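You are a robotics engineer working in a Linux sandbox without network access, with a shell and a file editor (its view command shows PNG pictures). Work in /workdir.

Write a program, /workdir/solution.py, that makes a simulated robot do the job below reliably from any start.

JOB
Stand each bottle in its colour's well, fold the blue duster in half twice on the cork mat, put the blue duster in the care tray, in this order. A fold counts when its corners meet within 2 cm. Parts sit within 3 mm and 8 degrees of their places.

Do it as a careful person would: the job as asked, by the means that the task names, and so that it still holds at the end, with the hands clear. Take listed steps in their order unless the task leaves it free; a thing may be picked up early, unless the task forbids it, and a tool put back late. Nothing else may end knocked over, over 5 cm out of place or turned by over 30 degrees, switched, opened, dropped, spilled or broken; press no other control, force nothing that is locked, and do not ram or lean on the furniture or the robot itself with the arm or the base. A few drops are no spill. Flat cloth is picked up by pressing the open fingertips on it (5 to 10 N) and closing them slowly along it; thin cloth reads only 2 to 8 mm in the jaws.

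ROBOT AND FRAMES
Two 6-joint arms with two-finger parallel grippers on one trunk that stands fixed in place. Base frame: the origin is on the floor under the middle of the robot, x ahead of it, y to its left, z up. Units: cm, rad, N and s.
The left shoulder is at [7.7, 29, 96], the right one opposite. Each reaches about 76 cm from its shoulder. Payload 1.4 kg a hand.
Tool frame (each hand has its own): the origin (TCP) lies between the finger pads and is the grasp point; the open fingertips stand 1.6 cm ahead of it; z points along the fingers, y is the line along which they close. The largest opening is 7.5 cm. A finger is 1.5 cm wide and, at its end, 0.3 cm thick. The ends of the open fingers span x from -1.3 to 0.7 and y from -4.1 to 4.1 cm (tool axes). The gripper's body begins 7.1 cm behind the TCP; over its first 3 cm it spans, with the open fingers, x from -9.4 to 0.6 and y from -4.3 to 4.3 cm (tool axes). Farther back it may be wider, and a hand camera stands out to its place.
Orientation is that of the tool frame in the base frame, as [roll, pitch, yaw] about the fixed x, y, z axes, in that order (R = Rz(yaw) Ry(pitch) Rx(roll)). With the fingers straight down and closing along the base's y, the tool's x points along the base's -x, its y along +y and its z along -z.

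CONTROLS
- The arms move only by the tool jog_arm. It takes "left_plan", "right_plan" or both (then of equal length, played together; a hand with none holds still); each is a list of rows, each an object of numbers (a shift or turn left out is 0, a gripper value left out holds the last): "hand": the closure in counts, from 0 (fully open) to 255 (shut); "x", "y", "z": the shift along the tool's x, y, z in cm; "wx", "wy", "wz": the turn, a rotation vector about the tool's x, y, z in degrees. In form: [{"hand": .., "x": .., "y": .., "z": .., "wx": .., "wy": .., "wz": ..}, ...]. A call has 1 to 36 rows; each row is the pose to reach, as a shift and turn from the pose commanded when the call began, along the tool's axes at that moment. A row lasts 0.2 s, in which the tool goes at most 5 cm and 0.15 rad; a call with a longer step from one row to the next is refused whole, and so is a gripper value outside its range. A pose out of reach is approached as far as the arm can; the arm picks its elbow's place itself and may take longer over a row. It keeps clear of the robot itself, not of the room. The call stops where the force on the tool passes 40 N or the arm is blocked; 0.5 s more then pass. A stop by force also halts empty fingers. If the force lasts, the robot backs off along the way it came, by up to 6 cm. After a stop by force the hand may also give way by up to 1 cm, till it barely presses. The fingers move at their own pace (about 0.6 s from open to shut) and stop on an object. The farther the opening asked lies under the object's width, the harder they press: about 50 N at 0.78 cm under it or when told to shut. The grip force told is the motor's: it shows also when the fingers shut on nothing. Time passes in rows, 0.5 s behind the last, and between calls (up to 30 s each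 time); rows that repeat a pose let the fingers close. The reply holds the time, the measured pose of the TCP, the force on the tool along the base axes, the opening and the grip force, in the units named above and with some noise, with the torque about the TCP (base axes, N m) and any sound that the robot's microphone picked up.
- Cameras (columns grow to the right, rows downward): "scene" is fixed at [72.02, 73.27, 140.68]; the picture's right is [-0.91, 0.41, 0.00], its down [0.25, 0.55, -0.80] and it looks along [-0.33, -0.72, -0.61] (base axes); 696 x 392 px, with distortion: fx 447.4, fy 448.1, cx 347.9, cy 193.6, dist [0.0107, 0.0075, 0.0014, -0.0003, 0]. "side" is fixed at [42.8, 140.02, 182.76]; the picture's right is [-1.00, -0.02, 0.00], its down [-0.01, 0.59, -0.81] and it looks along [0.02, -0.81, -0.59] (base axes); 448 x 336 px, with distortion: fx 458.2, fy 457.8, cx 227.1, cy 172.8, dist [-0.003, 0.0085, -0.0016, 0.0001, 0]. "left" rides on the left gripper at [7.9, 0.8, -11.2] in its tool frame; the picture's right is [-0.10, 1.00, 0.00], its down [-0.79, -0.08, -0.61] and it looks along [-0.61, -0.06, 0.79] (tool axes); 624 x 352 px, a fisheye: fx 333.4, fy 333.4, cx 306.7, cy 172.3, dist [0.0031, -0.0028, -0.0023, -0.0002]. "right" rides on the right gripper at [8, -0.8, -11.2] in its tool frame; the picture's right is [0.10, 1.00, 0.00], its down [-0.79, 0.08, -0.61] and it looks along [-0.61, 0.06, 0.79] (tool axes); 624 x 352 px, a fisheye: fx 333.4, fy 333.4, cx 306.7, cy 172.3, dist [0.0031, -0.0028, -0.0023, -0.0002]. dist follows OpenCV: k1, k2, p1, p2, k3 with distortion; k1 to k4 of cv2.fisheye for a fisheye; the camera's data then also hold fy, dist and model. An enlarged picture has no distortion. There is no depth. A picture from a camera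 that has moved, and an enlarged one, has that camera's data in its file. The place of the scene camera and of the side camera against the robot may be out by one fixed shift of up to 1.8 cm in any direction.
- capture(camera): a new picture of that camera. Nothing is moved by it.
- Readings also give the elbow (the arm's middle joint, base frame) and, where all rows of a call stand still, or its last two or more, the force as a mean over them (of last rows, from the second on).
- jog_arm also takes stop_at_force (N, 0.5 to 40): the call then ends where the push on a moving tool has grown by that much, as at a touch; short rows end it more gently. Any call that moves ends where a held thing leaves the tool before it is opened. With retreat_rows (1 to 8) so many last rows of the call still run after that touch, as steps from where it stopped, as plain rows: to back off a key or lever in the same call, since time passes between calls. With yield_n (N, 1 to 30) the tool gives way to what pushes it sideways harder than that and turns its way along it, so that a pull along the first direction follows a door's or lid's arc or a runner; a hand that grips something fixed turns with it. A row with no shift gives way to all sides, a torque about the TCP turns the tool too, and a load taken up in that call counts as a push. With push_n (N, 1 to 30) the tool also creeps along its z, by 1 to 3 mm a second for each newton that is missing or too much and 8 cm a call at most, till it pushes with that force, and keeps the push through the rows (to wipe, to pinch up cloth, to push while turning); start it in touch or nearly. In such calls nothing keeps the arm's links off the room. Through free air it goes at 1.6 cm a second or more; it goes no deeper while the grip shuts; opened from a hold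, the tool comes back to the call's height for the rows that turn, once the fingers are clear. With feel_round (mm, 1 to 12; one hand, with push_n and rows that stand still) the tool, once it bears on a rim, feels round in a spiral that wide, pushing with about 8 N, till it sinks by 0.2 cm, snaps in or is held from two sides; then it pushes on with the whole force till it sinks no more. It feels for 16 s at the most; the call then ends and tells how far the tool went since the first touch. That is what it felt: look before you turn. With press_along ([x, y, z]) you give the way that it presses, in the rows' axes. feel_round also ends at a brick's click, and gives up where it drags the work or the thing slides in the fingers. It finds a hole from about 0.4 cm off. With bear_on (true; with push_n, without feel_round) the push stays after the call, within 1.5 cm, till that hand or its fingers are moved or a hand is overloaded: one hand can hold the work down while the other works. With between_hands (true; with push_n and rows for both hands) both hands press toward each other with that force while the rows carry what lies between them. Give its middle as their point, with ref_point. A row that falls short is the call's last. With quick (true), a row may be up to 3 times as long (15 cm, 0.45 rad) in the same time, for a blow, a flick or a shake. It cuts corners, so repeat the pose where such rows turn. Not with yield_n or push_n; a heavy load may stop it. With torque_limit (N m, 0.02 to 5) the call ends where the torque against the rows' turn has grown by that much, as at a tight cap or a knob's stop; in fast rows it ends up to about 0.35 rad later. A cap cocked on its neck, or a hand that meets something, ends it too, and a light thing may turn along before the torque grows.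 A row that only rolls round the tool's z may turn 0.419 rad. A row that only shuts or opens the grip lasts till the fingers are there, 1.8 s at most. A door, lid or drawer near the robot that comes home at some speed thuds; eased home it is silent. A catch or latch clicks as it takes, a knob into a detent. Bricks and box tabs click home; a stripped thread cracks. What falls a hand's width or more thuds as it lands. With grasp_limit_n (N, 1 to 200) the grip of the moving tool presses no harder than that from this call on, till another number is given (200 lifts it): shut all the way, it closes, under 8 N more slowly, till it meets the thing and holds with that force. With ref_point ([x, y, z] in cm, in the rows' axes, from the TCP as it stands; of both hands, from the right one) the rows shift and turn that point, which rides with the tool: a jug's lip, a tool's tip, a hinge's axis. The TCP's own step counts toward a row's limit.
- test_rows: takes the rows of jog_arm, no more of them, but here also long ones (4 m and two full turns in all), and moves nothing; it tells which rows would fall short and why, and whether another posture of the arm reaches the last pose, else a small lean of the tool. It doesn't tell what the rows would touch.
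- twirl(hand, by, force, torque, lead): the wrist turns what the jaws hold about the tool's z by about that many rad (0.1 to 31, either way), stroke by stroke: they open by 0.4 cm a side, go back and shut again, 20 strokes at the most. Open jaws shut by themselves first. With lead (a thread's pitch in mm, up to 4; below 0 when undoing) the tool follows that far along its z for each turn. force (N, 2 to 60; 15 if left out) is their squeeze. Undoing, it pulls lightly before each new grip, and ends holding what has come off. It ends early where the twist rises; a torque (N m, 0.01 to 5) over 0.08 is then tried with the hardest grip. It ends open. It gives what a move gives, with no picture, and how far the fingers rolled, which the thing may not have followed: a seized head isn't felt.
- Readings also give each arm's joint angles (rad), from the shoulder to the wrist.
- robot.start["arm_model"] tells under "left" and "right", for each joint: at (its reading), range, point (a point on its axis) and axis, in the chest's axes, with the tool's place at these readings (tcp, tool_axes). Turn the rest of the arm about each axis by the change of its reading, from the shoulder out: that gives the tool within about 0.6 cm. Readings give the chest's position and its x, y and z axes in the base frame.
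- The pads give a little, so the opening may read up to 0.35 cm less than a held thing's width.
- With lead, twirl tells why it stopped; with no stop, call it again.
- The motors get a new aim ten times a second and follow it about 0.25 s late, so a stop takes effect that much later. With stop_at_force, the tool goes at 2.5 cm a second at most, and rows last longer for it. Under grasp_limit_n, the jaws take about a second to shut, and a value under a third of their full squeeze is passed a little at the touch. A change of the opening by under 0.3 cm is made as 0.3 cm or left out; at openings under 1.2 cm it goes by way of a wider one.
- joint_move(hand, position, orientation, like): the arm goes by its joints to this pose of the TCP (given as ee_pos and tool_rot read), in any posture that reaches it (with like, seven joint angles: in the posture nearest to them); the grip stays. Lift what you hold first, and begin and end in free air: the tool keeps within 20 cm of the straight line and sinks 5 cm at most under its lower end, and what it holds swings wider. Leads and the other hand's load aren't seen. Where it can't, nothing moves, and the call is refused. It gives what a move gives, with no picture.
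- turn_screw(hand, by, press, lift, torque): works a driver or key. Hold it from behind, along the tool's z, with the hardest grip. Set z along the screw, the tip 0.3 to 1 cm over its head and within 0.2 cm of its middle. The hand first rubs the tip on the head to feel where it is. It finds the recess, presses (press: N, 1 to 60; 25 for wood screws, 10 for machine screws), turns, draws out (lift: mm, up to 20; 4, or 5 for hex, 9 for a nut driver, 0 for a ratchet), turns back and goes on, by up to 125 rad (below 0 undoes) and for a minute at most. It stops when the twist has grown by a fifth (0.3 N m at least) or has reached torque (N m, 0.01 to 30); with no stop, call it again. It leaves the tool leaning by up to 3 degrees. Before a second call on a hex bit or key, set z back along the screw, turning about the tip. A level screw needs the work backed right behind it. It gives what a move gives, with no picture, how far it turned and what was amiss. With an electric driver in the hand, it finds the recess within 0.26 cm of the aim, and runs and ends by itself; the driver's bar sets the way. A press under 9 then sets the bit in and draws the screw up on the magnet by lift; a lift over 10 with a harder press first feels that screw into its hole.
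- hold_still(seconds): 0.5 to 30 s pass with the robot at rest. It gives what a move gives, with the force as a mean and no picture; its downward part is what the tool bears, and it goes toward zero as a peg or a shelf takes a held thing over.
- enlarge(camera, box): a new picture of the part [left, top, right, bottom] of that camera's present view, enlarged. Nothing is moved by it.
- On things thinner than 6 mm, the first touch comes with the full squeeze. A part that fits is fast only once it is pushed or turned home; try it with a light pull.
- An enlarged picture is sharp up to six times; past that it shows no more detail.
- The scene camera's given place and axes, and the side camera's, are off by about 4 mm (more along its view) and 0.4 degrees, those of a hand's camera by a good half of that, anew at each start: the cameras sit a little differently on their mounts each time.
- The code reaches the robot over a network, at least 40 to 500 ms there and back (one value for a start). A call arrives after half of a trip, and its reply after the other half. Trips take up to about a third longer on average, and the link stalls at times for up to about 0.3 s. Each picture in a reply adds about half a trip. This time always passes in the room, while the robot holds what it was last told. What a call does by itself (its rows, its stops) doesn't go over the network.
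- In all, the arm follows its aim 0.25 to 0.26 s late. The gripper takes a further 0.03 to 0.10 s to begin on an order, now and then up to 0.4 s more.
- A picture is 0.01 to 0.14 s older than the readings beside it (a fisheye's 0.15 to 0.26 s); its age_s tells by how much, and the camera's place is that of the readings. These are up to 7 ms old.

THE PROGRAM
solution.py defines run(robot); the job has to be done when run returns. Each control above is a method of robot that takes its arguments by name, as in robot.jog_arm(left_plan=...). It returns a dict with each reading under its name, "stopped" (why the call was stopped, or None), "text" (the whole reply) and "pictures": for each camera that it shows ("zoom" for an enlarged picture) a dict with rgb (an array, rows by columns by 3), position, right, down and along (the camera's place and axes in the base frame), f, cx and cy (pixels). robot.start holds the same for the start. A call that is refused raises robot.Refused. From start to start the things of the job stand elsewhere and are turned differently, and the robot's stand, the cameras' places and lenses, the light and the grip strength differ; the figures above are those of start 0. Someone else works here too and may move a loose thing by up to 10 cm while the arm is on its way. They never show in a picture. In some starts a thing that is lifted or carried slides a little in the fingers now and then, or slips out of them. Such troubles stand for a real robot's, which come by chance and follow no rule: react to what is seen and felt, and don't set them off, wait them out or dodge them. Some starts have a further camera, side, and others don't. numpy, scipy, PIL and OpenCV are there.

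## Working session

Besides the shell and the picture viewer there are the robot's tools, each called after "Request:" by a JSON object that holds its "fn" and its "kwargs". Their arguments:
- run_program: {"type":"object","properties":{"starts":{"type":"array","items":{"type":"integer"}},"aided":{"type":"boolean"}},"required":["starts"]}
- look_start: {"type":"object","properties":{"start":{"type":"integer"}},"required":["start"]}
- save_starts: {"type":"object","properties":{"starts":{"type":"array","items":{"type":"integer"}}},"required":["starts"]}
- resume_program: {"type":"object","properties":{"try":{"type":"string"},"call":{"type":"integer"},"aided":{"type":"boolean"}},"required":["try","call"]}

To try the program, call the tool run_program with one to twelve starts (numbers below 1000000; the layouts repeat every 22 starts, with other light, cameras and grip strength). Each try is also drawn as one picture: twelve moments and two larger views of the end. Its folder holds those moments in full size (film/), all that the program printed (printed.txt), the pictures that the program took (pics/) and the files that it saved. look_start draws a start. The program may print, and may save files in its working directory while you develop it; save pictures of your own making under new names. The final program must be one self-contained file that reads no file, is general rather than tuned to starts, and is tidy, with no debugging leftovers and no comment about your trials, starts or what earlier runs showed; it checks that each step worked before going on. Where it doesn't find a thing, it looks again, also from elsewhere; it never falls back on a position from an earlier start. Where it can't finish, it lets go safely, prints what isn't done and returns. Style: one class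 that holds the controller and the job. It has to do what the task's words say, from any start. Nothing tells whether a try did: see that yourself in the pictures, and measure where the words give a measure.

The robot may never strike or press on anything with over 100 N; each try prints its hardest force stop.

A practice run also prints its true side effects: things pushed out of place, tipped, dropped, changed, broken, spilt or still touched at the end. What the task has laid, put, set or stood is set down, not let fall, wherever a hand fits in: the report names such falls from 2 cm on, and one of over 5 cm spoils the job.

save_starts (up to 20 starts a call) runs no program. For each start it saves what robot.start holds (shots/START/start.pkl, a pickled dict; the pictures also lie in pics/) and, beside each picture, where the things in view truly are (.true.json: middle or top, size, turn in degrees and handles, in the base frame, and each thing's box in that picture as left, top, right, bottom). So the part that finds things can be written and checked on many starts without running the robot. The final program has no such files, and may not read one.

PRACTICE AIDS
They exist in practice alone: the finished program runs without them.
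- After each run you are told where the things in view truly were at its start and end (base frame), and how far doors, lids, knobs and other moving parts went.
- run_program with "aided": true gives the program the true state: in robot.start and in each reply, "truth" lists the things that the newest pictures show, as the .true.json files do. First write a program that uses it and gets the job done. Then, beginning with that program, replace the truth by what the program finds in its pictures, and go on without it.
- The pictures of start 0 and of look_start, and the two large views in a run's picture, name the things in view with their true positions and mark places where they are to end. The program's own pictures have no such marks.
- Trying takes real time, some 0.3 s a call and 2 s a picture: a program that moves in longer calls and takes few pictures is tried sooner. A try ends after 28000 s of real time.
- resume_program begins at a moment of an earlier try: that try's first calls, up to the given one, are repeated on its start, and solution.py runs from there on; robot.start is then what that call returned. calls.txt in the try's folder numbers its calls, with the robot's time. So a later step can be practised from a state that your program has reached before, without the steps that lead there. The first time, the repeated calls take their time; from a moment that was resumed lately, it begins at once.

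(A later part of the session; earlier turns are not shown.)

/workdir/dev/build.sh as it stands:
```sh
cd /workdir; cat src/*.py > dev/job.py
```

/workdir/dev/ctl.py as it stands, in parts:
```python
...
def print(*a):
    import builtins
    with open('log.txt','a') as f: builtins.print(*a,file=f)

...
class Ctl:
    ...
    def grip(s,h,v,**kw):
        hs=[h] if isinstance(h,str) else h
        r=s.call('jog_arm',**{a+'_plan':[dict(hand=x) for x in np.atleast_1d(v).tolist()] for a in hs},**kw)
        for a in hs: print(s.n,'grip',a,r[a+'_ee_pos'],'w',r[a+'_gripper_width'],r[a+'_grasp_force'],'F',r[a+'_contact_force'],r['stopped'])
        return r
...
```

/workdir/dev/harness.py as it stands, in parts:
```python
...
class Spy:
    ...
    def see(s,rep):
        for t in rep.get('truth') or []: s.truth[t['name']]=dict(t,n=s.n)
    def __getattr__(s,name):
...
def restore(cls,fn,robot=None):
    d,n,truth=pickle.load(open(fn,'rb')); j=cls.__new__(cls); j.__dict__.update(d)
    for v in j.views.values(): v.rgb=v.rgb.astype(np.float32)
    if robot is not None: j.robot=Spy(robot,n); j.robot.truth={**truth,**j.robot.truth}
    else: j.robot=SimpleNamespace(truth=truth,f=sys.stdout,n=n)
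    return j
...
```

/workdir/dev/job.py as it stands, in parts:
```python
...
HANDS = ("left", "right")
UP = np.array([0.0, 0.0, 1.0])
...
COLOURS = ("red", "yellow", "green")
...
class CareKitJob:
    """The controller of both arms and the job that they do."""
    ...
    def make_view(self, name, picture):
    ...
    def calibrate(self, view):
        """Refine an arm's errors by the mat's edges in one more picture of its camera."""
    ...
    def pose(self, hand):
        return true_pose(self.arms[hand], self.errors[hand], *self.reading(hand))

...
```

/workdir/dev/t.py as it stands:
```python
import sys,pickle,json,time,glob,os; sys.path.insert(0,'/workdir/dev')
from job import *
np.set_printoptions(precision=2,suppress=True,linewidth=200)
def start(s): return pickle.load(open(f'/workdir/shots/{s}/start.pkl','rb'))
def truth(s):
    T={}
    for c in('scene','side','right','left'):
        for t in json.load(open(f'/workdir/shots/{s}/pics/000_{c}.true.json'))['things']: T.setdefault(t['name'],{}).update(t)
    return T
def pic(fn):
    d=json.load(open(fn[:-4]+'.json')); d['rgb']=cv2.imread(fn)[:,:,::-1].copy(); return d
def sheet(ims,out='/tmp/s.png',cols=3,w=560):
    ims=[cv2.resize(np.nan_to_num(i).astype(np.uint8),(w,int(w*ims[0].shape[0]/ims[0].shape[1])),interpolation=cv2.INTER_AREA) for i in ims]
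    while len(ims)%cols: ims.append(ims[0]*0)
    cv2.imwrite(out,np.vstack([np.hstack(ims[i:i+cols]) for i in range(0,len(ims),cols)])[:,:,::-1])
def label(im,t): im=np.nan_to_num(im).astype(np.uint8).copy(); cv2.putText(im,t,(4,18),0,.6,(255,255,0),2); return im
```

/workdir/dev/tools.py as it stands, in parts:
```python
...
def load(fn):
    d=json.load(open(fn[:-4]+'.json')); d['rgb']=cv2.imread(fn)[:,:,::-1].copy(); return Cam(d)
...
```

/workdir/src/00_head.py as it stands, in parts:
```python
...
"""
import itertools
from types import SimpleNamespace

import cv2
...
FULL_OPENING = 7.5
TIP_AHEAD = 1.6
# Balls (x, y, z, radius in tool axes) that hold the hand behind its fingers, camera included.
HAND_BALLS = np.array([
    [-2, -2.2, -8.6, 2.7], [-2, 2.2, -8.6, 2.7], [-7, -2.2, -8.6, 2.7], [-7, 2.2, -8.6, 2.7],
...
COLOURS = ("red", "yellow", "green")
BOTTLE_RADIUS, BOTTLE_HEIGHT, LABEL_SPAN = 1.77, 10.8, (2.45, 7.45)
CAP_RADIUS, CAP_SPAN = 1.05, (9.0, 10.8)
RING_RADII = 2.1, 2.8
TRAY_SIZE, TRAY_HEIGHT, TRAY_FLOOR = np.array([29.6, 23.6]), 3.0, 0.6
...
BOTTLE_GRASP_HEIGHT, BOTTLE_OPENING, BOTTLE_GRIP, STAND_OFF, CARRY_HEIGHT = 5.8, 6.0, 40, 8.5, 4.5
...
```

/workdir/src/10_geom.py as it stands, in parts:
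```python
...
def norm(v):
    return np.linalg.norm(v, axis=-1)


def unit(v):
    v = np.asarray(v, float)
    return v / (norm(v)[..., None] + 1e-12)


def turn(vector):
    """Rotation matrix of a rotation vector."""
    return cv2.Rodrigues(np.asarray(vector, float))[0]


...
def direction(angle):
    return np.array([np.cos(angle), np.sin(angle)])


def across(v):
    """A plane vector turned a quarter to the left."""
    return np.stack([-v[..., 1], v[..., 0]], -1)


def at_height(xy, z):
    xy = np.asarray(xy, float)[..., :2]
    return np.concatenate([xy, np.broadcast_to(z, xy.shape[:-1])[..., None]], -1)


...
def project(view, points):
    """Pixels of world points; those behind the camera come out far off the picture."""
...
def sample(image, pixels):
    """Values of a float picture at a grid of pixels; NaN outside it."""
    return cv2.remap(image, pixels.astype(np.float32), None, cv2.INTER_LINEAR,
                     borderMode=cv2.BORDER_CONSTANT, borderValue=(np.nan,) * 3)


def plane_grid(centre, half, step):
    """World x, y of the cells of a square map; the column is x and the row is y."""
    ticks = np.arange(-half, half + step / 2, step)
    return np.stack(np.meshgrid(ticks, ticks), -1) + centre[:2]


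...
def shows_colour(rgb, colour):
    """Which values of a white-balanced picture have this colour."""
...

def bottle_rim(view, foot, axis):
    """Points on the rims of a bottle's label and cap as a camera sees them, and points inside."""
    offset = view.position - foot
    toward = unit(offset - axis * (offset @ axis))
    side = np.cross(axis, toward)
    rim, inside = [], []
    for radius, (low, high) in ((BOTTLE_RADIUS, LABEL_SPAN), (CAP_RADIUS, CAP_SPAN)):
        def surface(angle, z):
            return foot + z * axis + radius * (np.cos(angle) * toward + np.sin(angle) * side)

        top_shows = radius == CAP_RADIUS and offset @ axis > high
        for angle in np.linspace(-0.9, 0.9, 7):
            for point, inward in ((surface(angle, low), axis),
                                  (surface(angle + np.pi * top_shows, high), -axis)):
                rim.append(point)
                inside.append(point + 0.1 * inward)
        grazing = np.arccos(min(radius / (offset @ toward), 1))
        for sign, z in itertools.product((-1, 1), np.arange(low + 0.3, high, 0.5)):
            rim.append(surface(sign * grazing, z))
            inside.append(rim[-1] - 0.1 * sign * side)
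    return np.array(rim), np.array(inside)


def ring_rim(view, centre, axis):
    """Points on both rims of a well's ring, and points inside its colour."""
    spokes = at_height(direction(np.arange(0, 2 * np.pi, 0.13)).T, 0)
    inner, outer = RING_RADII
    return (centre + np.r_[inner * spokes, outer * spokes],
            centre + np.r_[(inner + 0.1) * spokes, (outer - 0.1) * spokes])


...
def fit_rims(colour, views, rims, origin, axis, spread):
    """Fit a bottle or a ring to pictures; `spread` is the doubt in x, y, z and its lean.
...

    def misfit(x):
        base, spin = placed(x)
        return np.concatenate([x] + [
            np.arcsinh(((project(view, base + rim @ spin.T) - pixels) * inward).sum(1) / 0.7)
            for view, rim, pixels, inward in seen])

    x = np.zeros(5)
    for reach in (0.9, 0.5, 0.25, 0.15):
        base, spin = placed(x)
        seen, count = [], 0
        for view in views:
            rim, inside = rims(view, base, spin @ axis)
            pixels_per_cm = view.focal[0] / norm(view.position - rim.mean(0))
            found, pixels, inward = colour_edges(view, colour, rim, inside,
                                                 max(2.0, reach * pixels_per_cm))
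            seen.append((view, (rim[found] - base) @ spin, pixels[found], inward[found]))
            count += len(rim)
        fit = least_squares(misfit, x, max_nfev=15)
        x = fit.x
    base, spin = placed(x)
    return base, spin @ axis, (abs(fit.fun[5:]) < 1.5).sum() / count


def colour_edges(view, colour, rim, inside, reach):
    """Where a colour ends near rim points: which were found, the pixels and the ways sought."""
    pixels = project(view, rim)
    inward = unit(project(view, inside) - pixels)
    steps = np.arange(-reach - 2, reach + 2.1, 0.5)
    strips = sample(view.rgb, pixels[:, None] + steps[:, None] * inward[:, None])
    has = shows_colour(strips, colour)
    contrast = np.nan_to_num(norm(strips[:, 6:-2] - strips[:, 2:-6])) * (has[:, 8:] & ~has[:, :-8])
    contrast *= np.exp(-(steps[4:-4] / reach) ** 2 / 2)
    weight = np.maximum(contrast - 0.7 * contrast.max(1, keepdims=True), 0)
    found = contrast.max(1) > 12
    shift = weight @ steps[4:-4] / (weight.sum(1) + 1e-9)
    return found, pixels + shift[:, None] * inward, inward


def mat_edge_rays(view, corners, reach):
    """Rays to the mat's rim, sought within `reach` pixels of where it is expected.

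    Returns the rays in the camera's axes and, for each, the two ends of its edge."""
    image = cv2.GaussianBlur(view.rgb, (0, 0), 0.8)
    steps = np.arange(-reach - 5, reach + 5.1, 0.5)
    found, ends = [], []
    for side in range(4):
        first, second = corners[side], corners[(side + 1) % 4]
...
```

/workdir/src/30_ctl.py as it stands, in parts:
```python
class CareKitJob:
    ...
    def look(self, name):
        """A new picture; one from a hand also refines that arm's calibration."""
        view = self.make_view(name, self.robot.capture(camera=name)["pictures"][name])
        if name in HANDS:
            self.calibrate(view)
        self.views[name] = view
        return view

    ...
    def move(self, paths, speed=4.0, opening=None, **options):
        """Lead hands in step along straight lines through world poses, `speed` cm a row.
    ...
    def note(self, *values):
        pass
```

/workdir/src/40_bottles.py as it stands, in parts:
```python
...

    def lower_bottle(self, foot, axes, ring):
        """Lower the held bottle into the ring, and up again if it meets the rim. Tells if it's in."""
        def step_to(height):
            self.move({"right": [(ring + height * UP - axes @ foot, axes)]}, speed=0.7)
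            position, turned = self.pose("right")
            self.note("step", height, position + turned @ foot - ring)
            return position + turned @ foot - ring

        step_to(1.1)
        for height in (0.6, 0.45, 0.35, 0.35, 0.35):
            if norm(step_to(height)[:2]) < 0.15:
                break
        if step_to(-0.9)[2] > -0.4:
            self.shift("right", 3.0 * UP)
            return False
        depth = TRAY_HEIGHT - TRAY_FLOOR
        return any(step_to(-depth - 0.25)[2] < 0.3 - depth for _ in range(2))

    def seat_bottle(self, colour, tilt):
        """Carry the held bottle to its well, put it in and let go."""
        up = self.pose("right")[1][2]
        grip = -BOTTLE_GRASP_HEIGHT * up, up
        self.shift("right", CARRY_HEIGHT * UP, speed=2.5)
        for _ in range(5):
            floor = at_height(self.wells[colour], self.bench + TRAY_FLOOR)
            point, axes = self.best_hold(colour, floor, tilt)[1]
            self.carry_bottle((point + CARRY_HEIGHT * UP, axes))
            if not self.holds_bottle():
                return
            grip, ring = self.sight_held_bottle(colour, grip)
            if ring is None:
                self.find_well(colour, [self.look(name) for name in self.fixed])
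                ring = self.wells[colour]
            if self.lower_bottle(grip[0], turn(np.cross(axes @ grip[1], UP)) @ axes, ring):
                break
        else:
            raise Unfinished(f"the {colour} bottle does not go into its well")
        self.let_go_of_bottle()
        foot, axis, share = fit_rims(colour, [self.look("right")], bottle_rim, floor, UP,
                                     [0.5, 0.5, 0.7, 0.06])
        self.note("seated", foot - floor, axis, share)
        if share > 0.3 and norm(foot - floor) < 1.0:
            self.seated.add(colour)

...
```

```bash
cd /workdir && grep -v "capture" runs/010_start2/log.txt | sed -e 's/jog_arm//' | cut -c1-150 | sed -n 8,75p
```

```text
  #13 t14.5  n=1 {'grasp_limit_n': 40} r [39.17, -3.67, 79.85] F[0.4, 0.1, 1.0] w3.46
  #14 t15.5  n=2  r [38.76, -3.92, 83.67] F[0.9, 0.4, -1.0] w3.46
  #15 t17.9  n=9  r [58.57, -11.82, 85.82] F[-2.4, -0.4, -1.4] w3.46
held [ 2.78 -0.18  4.5 ] [-0.04 -0.02  1.  ] 0.44 ring [ 57.77 -12.7   76.65] [ 0.13  0.07 -0.04] 0.48
  #17 t19.7  n=4  r [59.23, -12.1, 83.39] F[1.6, 0.9, -0.7] w3.46
step 1.10 [0.08 0.03 1.1 ]
  #18 t20.4  n=1  r [59.12, -12.0, 82.85] F[-2.2, -1.2, -1.3] w3.46
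step 0.60 [-0.05  0.12  0.57]
  #19 t21.6  n=3  r [59.1, -12.1, 81.46] F[2.7, 1.0, -0.1] w3.46
step -0.90 [-0.09  0.03 -0.81]
  #20 t22.8  n=3  r [59.11, -12.12, 80.42] F[-0.9, -0.1, 4.3] w3.46
step -2.65 [-0.11  0.02 -1.84]
  #21 t23.8  n=2  r [59.1, -12.12, 80.34] F[-3.4, -1.5, 6.0] w3.46
step -2.65 [-0.12  0.03 -1.92]
  #22 t25.1  n=3  r [58.68, -12.4, 83.14] F[0.3, 0.2, -0.8] w3.46
held [ 2.83 -0.19  4.46] [-0.05 -0.03  1.  ] 0.41 ring [ 57.66 -12.72  76.83] [0.03 0.05 0.15] 0.56
  #24 t26.6  n=2  r [59.1, -12.45, 84.12] F[-0.4, -0.4, -1.1] w3.46
step 1.10 [ 0.05 -0.42  1.51]
  #25 t27.5  n=2  r [59.17, -12.21, 83.23] F[-1.5, -0.4, -0.7] w3.46
step 0.60 [ 0.06 -0.2   0.64]
  #26 t28.3  n=1  r [59.14, -12.05, 83.11] F[0.1, 1.0, -0.2] w3.46
step 0.45 [ 0.03 -0.05  0.52]
  #27 t29.6  n=3  r [59.08, -12.05, 81.51] F[-2.7, -0.2, -0.5] w3.46
step -0.90 [-0.08  0.03 -1.07]
  #28 t30.8  n=3  r [59.07, -11.87, 80.47] F[-1.6, -0.5, 2.6] w3.46
step -2.65 [-0.09  0.19 -2.11]
  #29 t31.7  n=1  r [59.29, -11.81, 80.33] F[-1.3, -1.2, -0.5] w5.45
  #30 t32.9  n=3  r [56.16, -12.76, 87.8] F[1.4, 0.4, 0.5] w5.45
seated [-0.02 -0.03  0.13] [0.01 0.01 1.  ] 0.74
plans {red: (1.50, 0.45), yellow: (1.07, 0.85)}
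  #34 t36.4  n=4  r [47.28, -5.11, 87.98] F[-1.0, -0.6, 0.2] w5.97
  #36 t38.5  n=4  r [50.6, -3.16, 79.81] F[0.6, 0.1, 0.6] w5.97
  #37 t40.1  n=1 {'grasp_limit_n': 40} r [50.74, -3.24, 79.83] F[-0.6, -0.3, 0.7] w3.48
  #38 t41.0  n=2  r [50.44, -3.47, 83.47] F[1.0, 0.3, -0.7] w3.48
  #39 t43.6  n=10  r [58.8, -27.13, 85.52] F[-3.0, -0.6, -0.6] w3.48
held [ 2.36 -0.21  4.7 ] [-0.03 -0.02  1.  ] 0.43 ring [ 57.54 -27.51  76.55] [-0.09  0.06 -0.13] 0.54
  #41 t45.7  n=4  r [58.77, -27.38, 83.57] F[-0.7, 0.6, 0.1] w3.48
step 1.10 [-0.01  0.01  1.32]
  #42 t46.6  n=2  r [58.84, -27.38, 82.72] F[-0.9, -0.3, -1.5] w3.48
step 0.60 [ 0.   -0.01  0.48]
  #43 t47.6  n=2  r [58.7, -27.22, 81.39] F[-0.2, -0.3, 0.0] w3.48
step -0.90 [-0.17  0.21 -0.83]
  #44 t48.8  n=3  r [58.71, -27.32, 80.27] F[-1.7, 0.7, 4.0] w3.48
step -2.65 [-0.2   0.09 -1.93]
  #45 t49.8  n=2  r [58.68, -27.31, 80.21] F[-5.3, -0.1, 7.3] w3.48
step -2.65 [-0.18  0.09 -1.99]
  #46 t50.8  n=2  r [58.61, -27.49, 82.79] F[0.6, 0.5, -0.6] w3.48
held [ 2.36 -0.11  4.77] [-0.03 -0.    1.  ] 0.44 ring [ 57.46 -27.67  76.98] [-0.17 -0.1   0.29] 0.60
  #48 t52.5  n=2  r [59.26, -27.67, 84.73] F[-0.1, 0.0, -1.3] w3.48
step 1.10 [ 0.66 -0.33  1.89]
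  #49 t53.6  n=3  r [58.86, -27.55, 83.53] F[0.7, -0.4, -1.0] w3.48
step 0.60 [ 0.08 -0.23  0.72]
  #50 t54.4  n=1  r [58.87, -27.62, 83.29] F[-1.8, 0.3, -1.3] w3.48
step 0.45 [ 0.08 -0.27  0.48]
  #51 t55.2  n=1  r [58.74, -27.16, 83.07] F[0.1, -0.8, -0.9] w3.48
step 0.35 [-0.07  0.24  0.27]
  #52 t56.0  n=1  r [58.73, -27.23, 83.03] F[-1.6, -0.5, -0.7] w3.48
step 0.35 [-0.08  0.14  0.23]
  #53 t56.8  n=1  r [58.71, -27.42, 83.03] F[-0.9, 0.5, -1.5] w3.48
step 0.35 [-0.11 -0.04  0.23]
  #54 t57.9  n=2  r [58.97, -27.46, 82.73] F[0.8, 0.6, 1.9] w3.48
step -0.90 [ 0.21 -0.09 -0.08]
  #55 t58.6  n=1  r [58.43, -27.37, 84.22] F[0.0, 0.7, -2.1] w3.48
  #56 t59.5  n=1  r [58.93, -27.38, 85.57] F[2.2, -0.7, -1.3] w3.48
held [ 2.46 -0.14  4.79] [-0.04 -0.01  1.  ] 0.43 ring [ 57.26 -27.4   76.25] [-0.37  0.17 -0.43] 0.51
  #58 t61.7  n=4  r [58.88, -27.28, 83.61] F[-1.2, -0.5, -0.8] w3.48
step 1.10 [ 0.24 -0.14  1.49]
  #59 t62.7  n=2  r [58.7, -27.12, 82.83] F[0.1, -0.5, -0.1] w3.48
```

```bash
cd /workdir/dev && cat > /tmp/ih.py <<'E'
import sys; sys.path.insert(0,'/workdir/dev')
from t import *
from harness import restore, Dev
def picfile(run,calls,n):
    # picture file of call n (1-based)
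    fs=sorted(f for f in glob.glob(f'/workdir/runs/{run}/pics/*.png') if not os.path.basename(f).startswith('000'))
    k=sum(c[0] in('capture','enlarge') for c in calls[1:n+1]); return fs[k-1]
def view_at(j,run,calls,n,cal=True):
    j.state=[c[2] for c in calls[:n] if 'left_ee_pos' in c[2]][-1]
    name=calls[n][1]['camera']; v=j.make_view(name,pic(picfile(run,calls,n)))
    if cal and name in HANDS: j.calibrate(v)
    return v
if __name__=='__main__':
  ims=[]
  for run,n,c in(('010_start0',16,'red'),('010_start0',52,'yellow'),('010_start2',16,'green'),('010_start2',40,'red')):
    calls=pickle.load(open(f'/workdir/runs/{run}/calls.pkl','rb')); j=restore(Dev,f'/workdir/runs/{run}/ck6.pkl')
    v=view_at(j,run,calls,n); p,R=j.pose('right')
    foot,axis,sh=fit_rims(c,[v],bottle_rim,p-5.8*UP,UP,[.5,.5,.7,.06]); print(foot-p,axis,sh)
    im=cv2.resize(np.clip(v.rgb*1.3,0,255).astype(np.uint8),None,fx=3,fy=3,interpolation=cv2.INTER_CUBIC)
    rim,ins=bottle_rim(v,foot,axis); f,px,_=colour_edges(v,c,rim,ins,4)
    for q in project(v,rim): cv2.circle(im,tuple(int(a) for a in q*3+1),2,(0,255,255),-1)
    for q in px[f]: cv2.circle(im,tuple(int(a) for a in q*3+1),2,(255,0,255),-1)
    ims.append(im[:880,700:1140])
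  sheet(ims,cols=4,w=440)
E
python3 /tmp/ih.py
```

```text
[ 0.03  0.04 -5.94] [0.07 0.02 1.  ] 0.5370370370370371
[ 0.01 -0.25 -5.21] [-0.02 -0.02  1.  ] 0.5370370370370371
[-0.54 -0.26 -5.18] [-0.04 -0.02  1.  ] 0.4444444444444444
[-0.03 -0.13 -5.21] [-0.03 -0.01  1.  ] 0.42592592592592593
```

View /tmp/s.png

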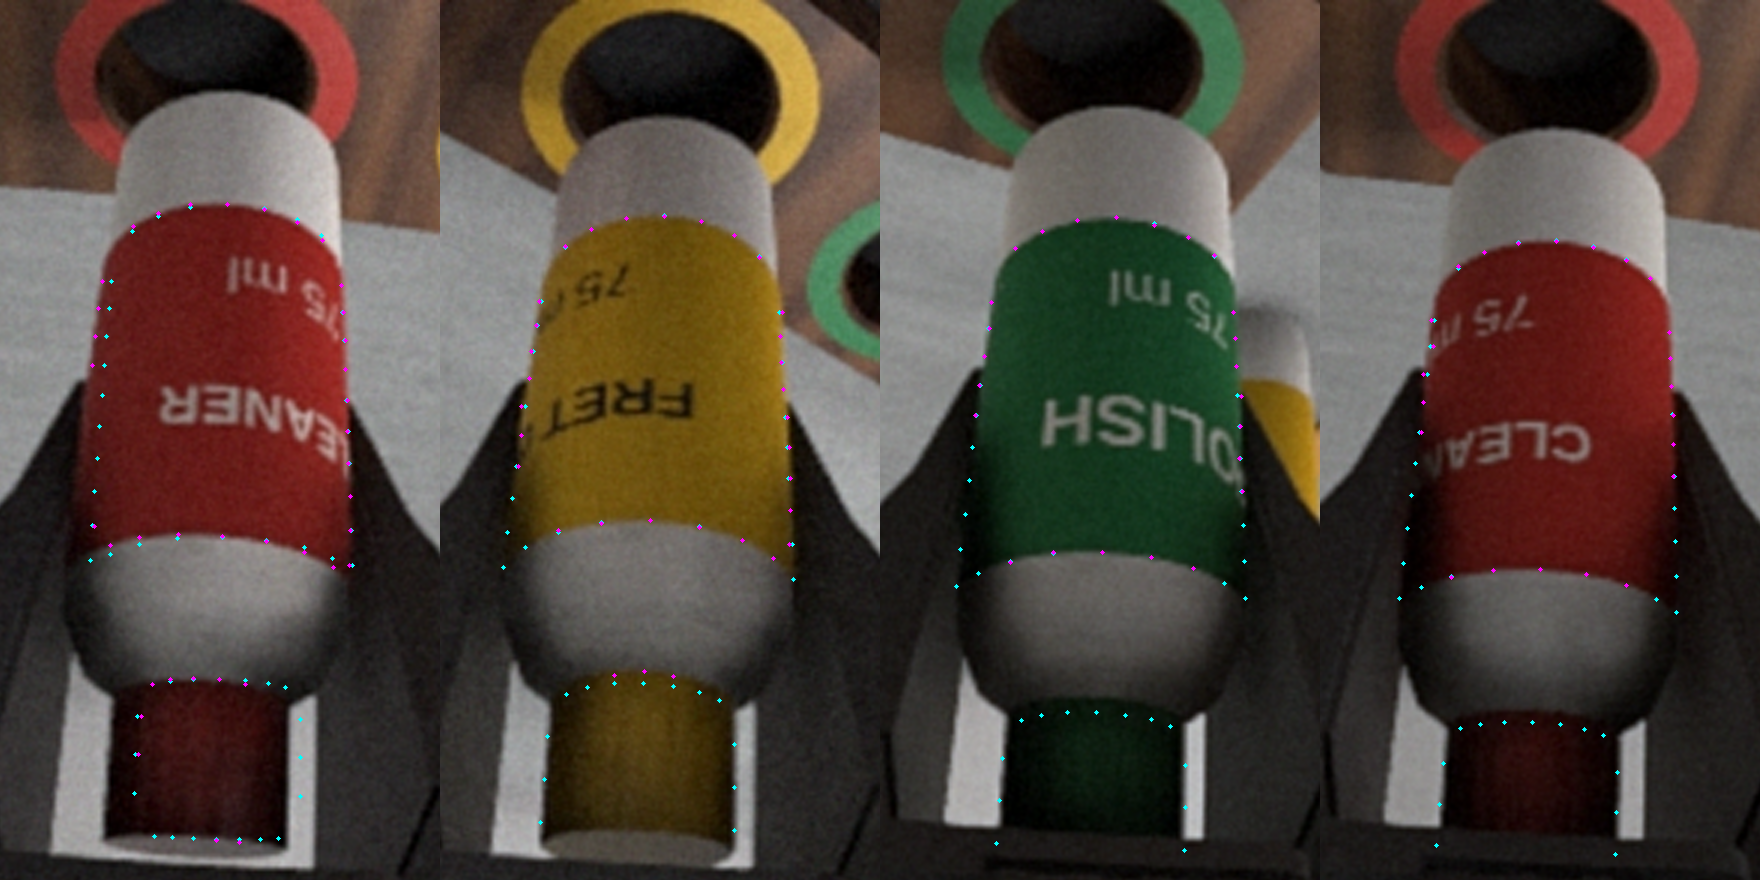

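```bash
cd /workdir/dev && cat > /tmp/bm.py <<'E'
import sys; sys.path.insert(0,'/workdir/dev')
from t import *
st=start(3); j=CareKitJob(SimpleNamespace(start=st)); T=truth(3)
foot=at_height(np.array(T['fret oil bottle']['centre']),74.)
ims=[]
for n,name in(('004','scene'),('005','side')):
    v=j.make_view(name,pic(f'/workdir/runs/007_start3/pics/{n}_zoom.png'))
    toward=at_height(unit(v.position[:2]-foot[:2]),0); side=np.cross(UP,toward)
    for r in (1.76,):
        Z,S=np.meshgrid(np.arange(13,-1.5,-.02),np.arange(-3,3,.02),indexing='ij')
        P=foot+toward*r+Z[...,None]*UP+S[...,None]*side
        im=np.nan_to_num(sample(v.rgb,project(v,P)))
        el=np.arctan2(v.position[2]-79,norm(v.position[:2]-foot[:2])); print(name,np.degrees(el),v.focal)
        # centre column
        row=im[int((13-5)/.02)]; g=norm(np.gradient(cv2.GaussianBlur(im,(0,0),1.5)[int((13-3.2)/.02)],axis=0))
        from scipy.signal import find_peaks
        pk=find_peaks(g,height=g.max()*.3,distance=8)[0]; print(' label side edges',S[0][pk])
        mid=(S[0][pk[0]]+S[0][pk[-1]])/2; c=int((mid+3)/.02)
        g=norm(np.gradient(cv2.GaussianBlur(im,(0,0),1.5)[:,c],axis=0)); pk=find_peaks(g,height=g.max()*.1,distance=8)[0]; print(' z edges',Z[:,0][pk],g[pk])
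        ims.append(im)
sheet(ims,cols=2,w=300)
E
python3 /tmp/bm.py
```

```text
scene 70.9014419931475 [2404. 2404.]
 label side edges [-0.36  0.18  2.3   2.82]
 z edges [12.62 12.44 10.94 10.66 10.16  7.36  7.08  2.08 -0.24] [ 2.35 20.48  2.59  8.53  2.46  2.44 11.42  8.52  8.87]
side 43.83377162216224 [2088.8 2088.8]
 label side edges [-2.92 -2.7   0.34  0.6 ]
 z edges [11.24  9.48  7.34  2.34 -0.08] [ 7.77 42.39 26.44 19.84 16.15]
```

View /tmp/s.png

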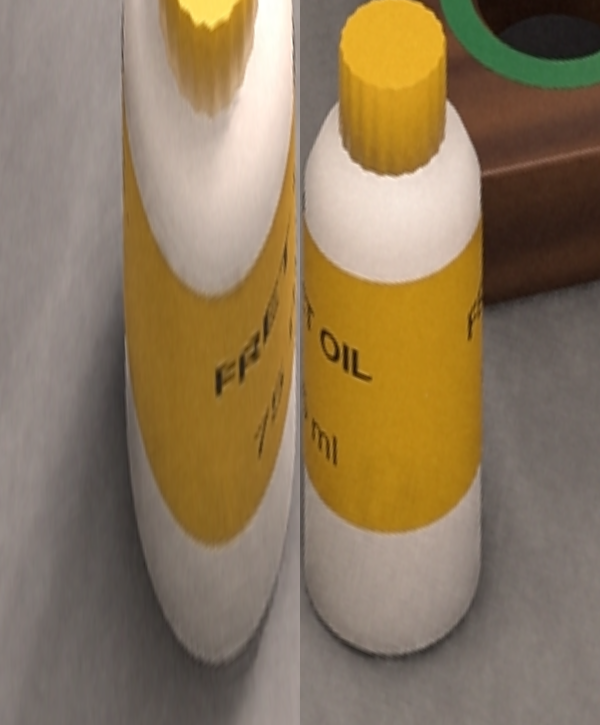

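```bash
cd /workdir/dev && cat > /tmp/bm.py <<'E'
import sys; sys.path.insert(0,'/workdir/dev'); sys.path.insert(0,'/tmp')
from t import *
from ih import *
from scipy.signal import find_peaks
st=start(3); j=CareKitJob(SimpleNamespace(start=st)); T=truth(3)
bed=np.array(T['care tray']['top'])
v=j.make_view('scene',pic(f'/workdir/runs/007_start3/pics/002_zoom.png'))
G=plane_grid(bed+[14.6,0,0],12,.02); im=np.nan_to_num(sample(v.rgb,project(v,at_height(G,77.))))
cs=[]
for c in COLOURS:
    m=shows_colour(im,c).astype(np.uint8); m=cv2.morphologyEx(m,cv2.MORPH_OPEN,np.ones((5,5)))
    n,l,stt,ce=cv2.connectedComponentsWithStats(m); 
    k=1+np.argmin(abs(stt[1:,4]*.0004-10.8)); cen=G[l==k].mean(0); cs.append(cen)
    rr=np.arange(1.5,3.3,.01); a=np.arange(0,6.28,.05); P=cen+rr[:,None,None]*direction(a).T
    prof=np.median(sample(v.rgb,project(v,at_height(P,77.))),1); g=norm(np.gradient(prof,axis=0)); pk=find_peaks(g,height=g.max()*.15,distance=10)[0]
    print(c,cen-bed[:2],rr[pk],g[pk])
print(norm(cs[0]-cs[2]))
E
python3 /tmp/bm.py; cat ../runs/010_start2/pics/*_right.json | head -c 900
```

```text
red [15.54 -6.6 ] [1.9  2.05 2.78] [ 6.8  13.63  9.18]
yellow [15.52  0.77] [1.89 2.08 2.8 ] [ 5.5  35.16 26.67]
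green [15.49  8.16] [1.84 2.07 2.79] [ 5.38 15.66  6.8 ]
14.756340518334909
{"position": [22.44, -14.6, 107.2], "right": [-0.1005, 0.995, 0.0027], "down": [0.7887, 0.078, 0.6098], "along": [0.6065, 0.0634, -0.7925], "f": 333.4, "cx": 306.7, "cy": 172.3, "fy": 333.4, "dist": [0.0031, -0.0028, -0.0023, -0.0002], "model": "fisheye", "age_s": 0.226}{"position": [30.0, -14.56, 105.85], "right": [-0.6391, 0.768, -0.0404], "down": [0.5823, 0.5176, 0.6268], "along": [0.5023, 0.3771, -0.7781], "f": 333.4, "cx": 306.7, "cy": 172.3, "fy": 333.4, "dist": [0.0031, -0.0028, -0.0023, -0.0002], "model": "fisheye", "age_s": 0.23}{"position": [20.18, -25.81, 108.01], "right": [-0.4454, 0.8941, -0.0477], "down": [0.688, 0.3758, 0.6208], "along": [0.573, 0.2437, -0.7825], "f": 333.4, "cx": 306.7, "cy": 172.3, "fy": 333.4, "dist": [0.0031, -0.0028, -0.0023, -0.0002], "model": "fisheye", "age_s": 0.238}{"position": [26.71, -14.55, 93.98], "right": [-0.6779, 0.7315, -0.0723], "down": 
```

```bash
cd /workdir/dev && cat > /tmp/ih2.py <<'E'
import sys; sys.path.insert(0,'/workdir/dev'); sys.path.insert(0,'/tmp')
from ih import *
names={'red':'cleaner bottle','yellow':'fret oil bottle','green':'polish bottle'}
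for run,ns,c in(('010_start0',(16,22,29,35),'red'),('010_start0',(52,59),'yellow'),('010_start2',(16,23),'green'),('010_start2',(40,47,57),'red')):
  for n in ns:
    calls=pickle.load(open(f'/workdir/runs/{run}/calls.pkl','rb')); j=restore(Dev,f'/workdir/runs/{run}/ck6.pkl')
    v=view_at(j,run,calls,n); p,R=j.pose('right')
    T={t['name']:t for t in calls[n][2]['truth']}; b=T[names[c]]
    ring=np.array(j.robot.truth['care tray']['top'])+[14.6,{'red':-7.4,'yellow':0,'green':7.4}[c],2.4]
    foot,axis,sh=fit_rims(c,[v],bottle_rim,p-5.8*UP,UP,[.5,.5,.7,.06]); 
    r,_,rs=fit_rims(c,[v],ring_rim,ring+j.off,UP,[.6,.6,.4,1e-3])
    print(run,c,'fit centre-ring',foot+5.4*axis-r,'true',np.array(b['centre'])-ring,'tilt',b['tilt'],np.degrees(axis[:2]),'centre err',foot+5.4*axis-j.off-b['centre'],'ring err',r-j.off-ring)
E
python3 /tmp/ih2.py
```

```text
Traceback (most recent call last):
  File "/tmp/ih2.py", line 9, in <module>
    ring=np.array(j.robot.truth['care tray']['top'])+[14.6,{'red':-7.4,'yellow':0,'green':7.4}[c],2.4]
                  ~~~~~~~~~~~~~~~~~~~~~~~~~~^^^^^^^
KeyError: 'top'
```

```bash
cd /workdir/dev && sed -i "s/s.truth\[t\['name'\]\]=dict(t,n=s.n)/s.truth[t['name']]=dict(s.truth.get(t['name'],{}),**t,n=s.n)/" harness.py && sed -i "s/np.array(j.robot.truth\['care tray'\]\['top'\])/np.array([44,-20,74.6])/" /tmp/ih2.py && python3 /tmp/ih2.py
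```

```text
010_start0 red fit centre-ring [0.03 0.57 7.68] true [-0.4  0.4  7.9] tilt 1 [4.07 1.29] centre err [ 0.44  0.13 -0.16] ring err [ 0.01 -0.04  0.06]
010_start0 red fit centre-ring [ 0.26 -0.34  8.36] true [-0.1 -0.5  8.5] tilt 1 [ 2.52 -0.44] centre err [ 0.43  0.09 -0.06] ring err [ 0.07 -0.08  0.08]
010_start0 red fit centre-ring [ 0.22 -0.03  8.07] true [-0.1 -0.2  8.2] tilt 0 [2.49 1.  ] centre err [ 0.39  0.13 -0.09] ring err [ 0.08 -0.04  0.04]
010_start0 red fit centre-ring [0.34 0.06 8.12] true [ 0.  -0.1  8.3] tilt 0 [3.17 1.45] centre err [ 0.44  0.13 -0.16] ring err [ 0.1  -0.03  0.03]
010_start0 yellow fit centre-ring [-0.16 -0.13  8.45] true [0.  0.  8.1] tilt 0 [-1.19 -0.86] centre err [-0.2  -0.16  0.4 ] ring err [-0.04 -0.02  0.06]
010_start0 yellow fit centre-ring [-0.48 -0.12  6.16] true [-0.2  0.1  5.7] tilt 2 [-0.42 -1.48] centre err [-0.42 -0.27  0.54] ring err [-0.14 -0.05  0.08]
010_start2 green fit centre-ring [-0.61  0.29  8.87] true [-0.3  0.3  8.4] tilt 1 [-2.27 -1.42] centre err [-0.38 -0.06  0.53] ring err [-0.07 -0.05  0.07]
010_start2 green fit centre-ring [-0.51 -0.38  5.91] true [-0.3 -0.3  5.6] tilt 1 [-2.64 -1.44] centre err [-0.45 -0.19  0.44] ring err [-0.23 -0.11  0.12]
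010_start2 red fit centre-ring [-0.02  0.28  8.64] true [0.3 0.  8.3] tilt 1 [-1.91 -0.58] centre err [-0.6   0.08  0.5 ] ring err [-0.28 -0.2   0.16]
010_start2 red fit centre-ring [-0.2  -0.09  5.36] true [ 0.1 -0.1  5.4] tilt 0 [-1.39  0.02] centre err [-0.83 -0.25  0.36] ring err [-0.52 -0.27  0.4 ]
010_start2 red fit centre-ring [ 0.18 -0.22  8.78] true [ 0.3 -0.2  8. ] tilt 1 [-3.06 -0.22] centre err [-0.25 -0.16  0.89] ring err [-0.13 -0.15  0.11]
```

```bash
cd /workdir/dev && cat > /tmp/ih3.py <<'E'
import sys; sys.path.insert(0,'/workdir/dev'); sys.path.insert(0,'/tmp')
from ih import *
names={'red':'cleaner bottle','yellow':'fret oil bottle','green':'polish bottle'}
ims=[]
for run,n,c in(('010_start0',29,'red'),('010_start0',52,'yellow'),('010_start2',16,'green'),('010_start2',40,'red')):
    calls=pickle.load(open(f'/workdir/runs/{run}/calls.pkl','rb')); j=restore(Dev,f'/workdir/runs/{run}/ck6.pkl')
    v=view_at(j,run,calls,n); p,R=j.pose('right')
    T={t['name']:t for t in calls[n][2]['truth']}; b=T[names[c]]
    ring=np.array([44,-20,74.6])+[14.6,{'red':-7.4,'yellow':0,'green':7.4}[c],2.4]
    r,_,rs=fit_rims(c,[v],ring_rim,ring+j.off,UP,[.6,.6,.4,1e-3])
    foot=np.array(b['centre'])-5.4*UP-ring+r; print(foot-p)
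    im=cv2.resize(np.clip((v.rgb/255)**.6*290,0,255).astype(np.uint8),None,fx=3,fy=3,interpolation=cv2.INTER_CUBIC)
    rim,ins=bottle_rim(v,foot,UP); f,px,_=colour_edges(v,c,rim,ins,4)
    for q in project(v,np.r_[rim,foot+1.75*at_height(direction(np.arange(0,6.28,.2)).T,0)]): cv2.circle(im,tuple(int(a) for a in q*3+1),2,(0,255,255),-1)
    for q in px[f]: cv2.circle(im,tuple(int(a) for a in q*3+1),2,(255,0,255),-1)
    ims.append(im[:880,700:1140])
sheet(ims,cols=4,w=400)
E
python3 /tmp/ih3.py
```

```text
[-0.04 -0.16 -5.87]
[ 0.06 -0.19 -5.56]
[-0.44 -0.39 -5.65]
[ 0.11 -0.47 -5.55]
```

View /tmp/s.png

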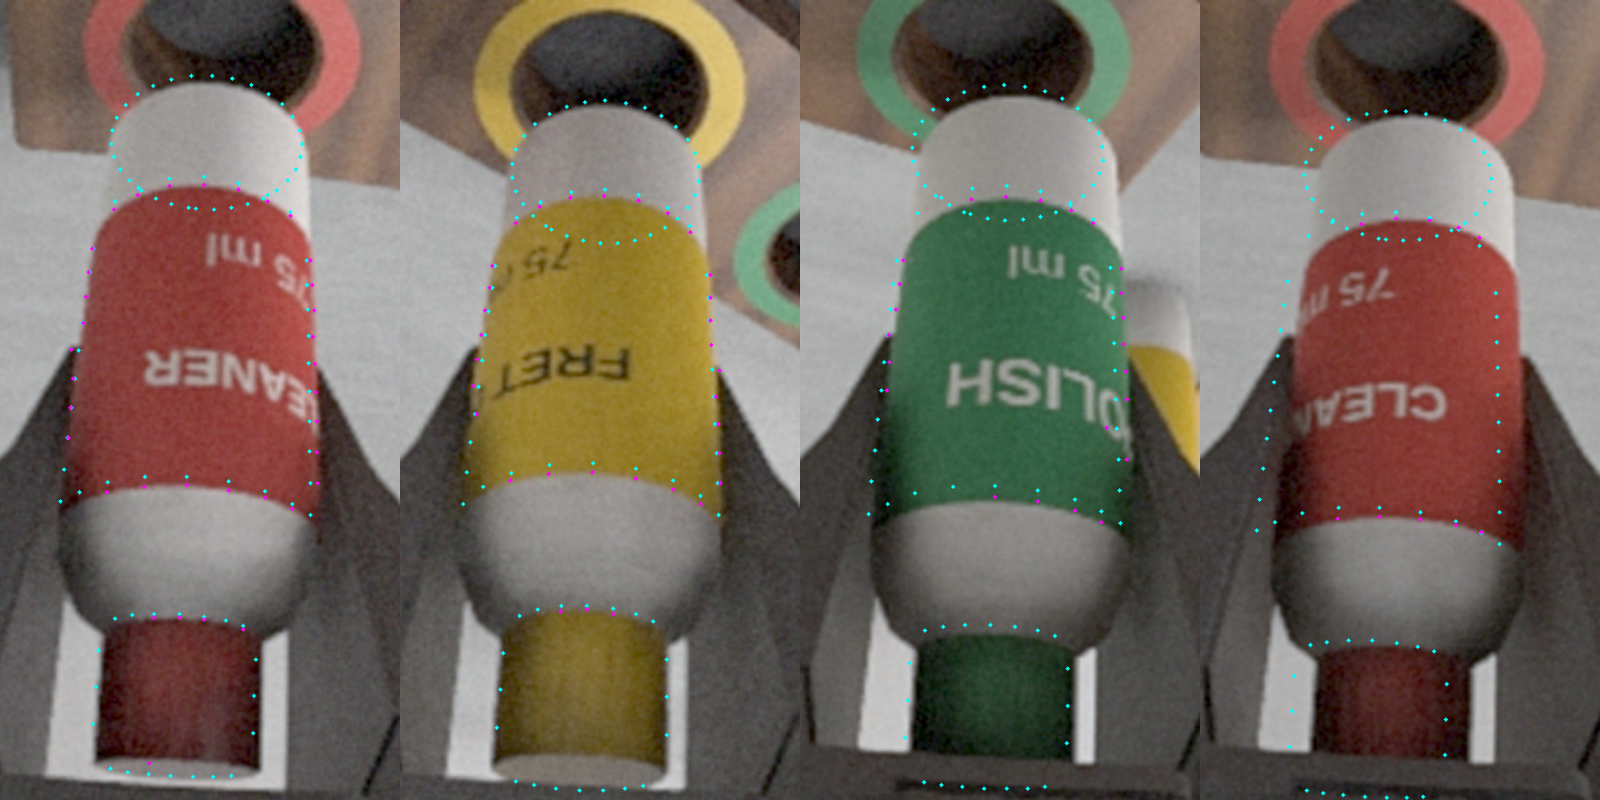

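```bash
cd /workdir && python3 - <<'E'
s=open('src/10_geom.py').read()
i=s.index('def bottle_rim('); j=s.index('def ring_rim(')
s=s[:i]+'''def bottle_rim(view, foot, axis):
    """Points on the outline of a bottle's foot, label and cap in a picture, and points inside."""
    offset = view.position - foot
    toward = unit(offset - axis * (offset @ axis))
    side = np.cross(axis, toward)
    rim, inside = [], []
    for radius, (low, high) in ((BOTTLE_RADIUS - 0.02, (0.1, LABEL_SPAN[0])),
                                (BOTTLE_RADIUS, LABEL_SPAN), (CAP_RADIUS, CAP_SPAN)):
        def surface(angle, z):
            return foot + z * axis + radius * (np.cos(angle) * toward + np.sin(angle) * side)

        top_shows = radius == CAP_RADIUS and offset @ axis > high
        for angle in np.linspace(-0.9, 0.9, 7):
            for point, inward in ((surface(angle, low), axis),
                                  (surface(angle + np.pi * top_shows, high), -axis)):
                rim.append(point)
                inside.append(point + 0.1 * inward)
        grazing = np.arccos(min(radius / (offset @ toward), 1))
        for sign, z in itertools.product((-1, 1), np.arange(low + 0.3, high, 0.4)):
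            rim.append(surface(sign * grazing, z))
            inside.append(rim[-1] - 0.1 * sign * side)
    return np.array(rim), np.array(inside)


'''+s[j:]
i=s.index('def colour_edges('); j=s.index('def mat_edge_rays(')
s=s[:i]+'''def rim_edges(view, colour, rim, inside, reach):
    """Edges near rim points, of a colour or else of any kind: which were found, the pixels and
    the ways along which they were sought."""
    pixels = project(view, rim)
    inward = unit(project(view, inside) - pixels)
    steps = np.arange(-reach - 2, reach + 2.1, 0.5)
    strips = sum(sample(view.rgb, (pixels + k * across(inward))[:, None]
                        + steps[:, None] * inward[:, None]) for k in (-1, 0, 1)) / 3
    contrast = np.nan_to_num(norm(strips[:, 6:-2] ** 0.5 - strips[:, 2:-6] ** 0.5))
    if colour:
        has = shows_colour(strips, colour)
        contrast *= has[:, 8:] & ~has[:, :-8]
    best = (contrast * np.exp(-(steps[4:-4] / reach) ** 2 / 2)).argmax(1)
    peak = contrast[np.arange(len(rim)), best]
    weight = np.maximum(contrast - 0.7 * peak[:, None], 0)
    weight *= abs(steps[4:-4] - steps[4:-4][best, None]) < 2.1
    shift = weight @ steps[4:-4] / (weight.sum(1) + 1e-9)
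    return peak > 1.0, pixels + shift[:, None] * inward, inward


'''+s[j:]
s=s.replace('''    for reach in (0.9, 0.5, 0.25, 0.15):
        base''','''    for reach, sought in ((0.9, colour), (0.5, colour), (0.4, None), (0.25, None), (0.15, None)):
        base''').replace('''            found, pixels, inward = colour_edges(view, colour, rim, inside,
                                                 max(2.0, reach * pixels_per_cm))''','''            found, pixels, inward = rim_edges(view, sought, rim, inside,
                                              max(2.0, reach * pixels_per_cm))''')
open('src/10_geom.py','w').write(s)
s=open('src/00_head.py').read()
s=s.replace("1.77, 10.8, (2.45, 7.45)","1.78, 10.8, (2.5, 7.5)").replace("1.05, (9.0, 10.8)","1.04, (8.95, 10.75)").replace("RING_RADII = 2.1, 2.8","RING_RADII = 2.07, 2.8")
open('src/00_head.py','w').write(s)
E
sh dev/build.sh; python3 /tmp/ih2.py
```

```text
010_start0 red fit centre-ring [-0.53  0.37  8.04] true [-0.4  0.4  7.9] tilt 1 [-0.75 -0.69] centre err [-0.18 -0.08  0.28] ring err [-0.05 -0.05  0.14]
010_start0 red fit centre-ring [-0.29 -0.45  8.69] true [-0.1 -0.5  8.5] tilt 1 [-1.93 -0.15] centre err [-0.14 -0.03  0.33] ring err [ 0.05 -0.08  0.14]
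010_start0 red fit centre-ring [-0.28 -0.16  8.38] true [-0.1 -0.2  8.2] tilt 0 [-1.54  0.04] centre err [-0.11 -0.    0.26] ring err [ 0.07 -0.04  0.08]
010_start0 red fit centre-ring [-0.22 -0.1   8.47] true [ 0.  -0.1  8.3] tilt 0 [-1.54 -0.04] centre err [-0.15 -0.03  0.26] ring err [ 0.06 -0.04  0.09]
010_start0 yellow fit centre-ring [-0.11 -0.09  8.28] true [0.  0.  8.1] tilt 0 [-1.36 -1.08] centre err [-0.2  -0.16  0.35] ring err [-0.09 -0.06  0.17]
010_start0 yellow fit centre-ring [-0.32  0.01  5.87] true [-0.2  0.1  5.7] tilt 2 [ 0.24 -0.41] centre err [-0.29 -0.16  0.31] ring err [-0.17 -0.07  0.14]
010_start2 green fit centre-ring [-0.33  0.43  8.55] true [-0.3  0.3  8.4] tilt 1 [-0.15 -0.8 ] centre err [-0.13  0.06  0.25] ring err [-0.1  -0.07  0.1 ]
010_start2 green fit centre-ring [-0.2  -0.24  5.57] true [-0.3 -0.3  5.6] tilt 1 [-0.68 -0.34] centre err [-0.18 -0.08  0.16] ring err [-0.28 -0.14  0.19]
010_start2 red fit centre-ring [0.3  0.33 8.33] true [0.3 0.  8.3] tilt 1 [ 0.38 -0.38] centre err [-0.31  0.12  0.23] ring err [-0.31 -0.21  0.2 ]
010_start2 red fit centre-ring [ 0.07 -0.05  5.08] true [ 0.1 -0.1  5.4] tilt 0 [0.72 0.61] centre err [-0.59 -0.22  0.1 ] ring err [-0.55 -0.27  0.43]
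010_start2 red fit centre-ring [ 0.28 -0.3   9.05] true [ 0.3 -0.2  8. ] tilt 1 [-0.57  0.14] centre err [ 0.07 -0.11  0.59] ring err [ 0.09 -0.01 -0.46]
```

```bash
cd /workdir && python3 - <<'E'
s=open('src/40_bottles.py').read()
i=s.index('    def lower_bottle('); j=s.index('    def seat_bottle(')
s=s[:i]+'''    def lower_bottle(self, grip, ring):
        """Lower the held bottle into the ring, and up again if it meets the rim. Tells if it's in."""
        axes = self.pose("right")[1]
        lean = np.cross(axes @ grip[1], UP)
        axes = turn(unit(lean) * max(norm(lean) - 0.025, 0)) @ axes

        def step_to(height):
            self.move({"right": [(ring + height * UP - axes @ grip[0], axes)]}, speed=0.7)
            position, turned = self.pose("right")
            self.note("step", height, position + turned @ grip[0] - ring)
            return position + turned @ grip[0] - ring

        off = step_to(1.4)
        for _ in range(6):
            off = step_to(max(min(off[2] - 0.4, 0.7), min(off[2], 0.3)))
            if norm(off[:2]) < 0.15 and off[2] < 0.8:
                break
        depth = TRAY_HEIGHT - TRAY_FLOOR
        if any(step_to(-1.0)[2] < -0.55 for _ in range(2)):
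            if any(step_to(-depth - 0.1)[2] < 0.6 - depth for _ in range(2)):
                return True
        self.shift("right", CARRY_HEIGHT * UP)
        return False

'''+s[j:]
s=s.replace("self.lower_bottle(grip[0], turn(np.cross(axes @ grip[1], UP)) @ axes, ring)","self.lower_bottle(grip, ring)")
open('src/40_bottles.py','w').write(s)
s=open('src/30_ctl.py').read()
s=s.replace('''        view = self.make_view(name, self.robot.capture(camera=name)["pictures"][name])
''','''        if name in HANDS:
            time.sleep(STEADYING_TIME)
        view = self.make_view(name, self.robot.capture(camera=name)["pictures"][name])
''')
open('src/30_ctl.py','w').write(s)
s=open('src/00_head.py').read()
s=s.replace("import itertools\n","import itertools\nimport time\n").replace("TIP_AHEAD = 1.6\n","TIP_AHEAD = 1.6\nSTEADYING_TIME = 0.35  # s: a hand camera's picture is older than the readings\n")
open('src/00_head.py','w').write(s)
E
sh dev/build.sh
```

```text
(no output)
```

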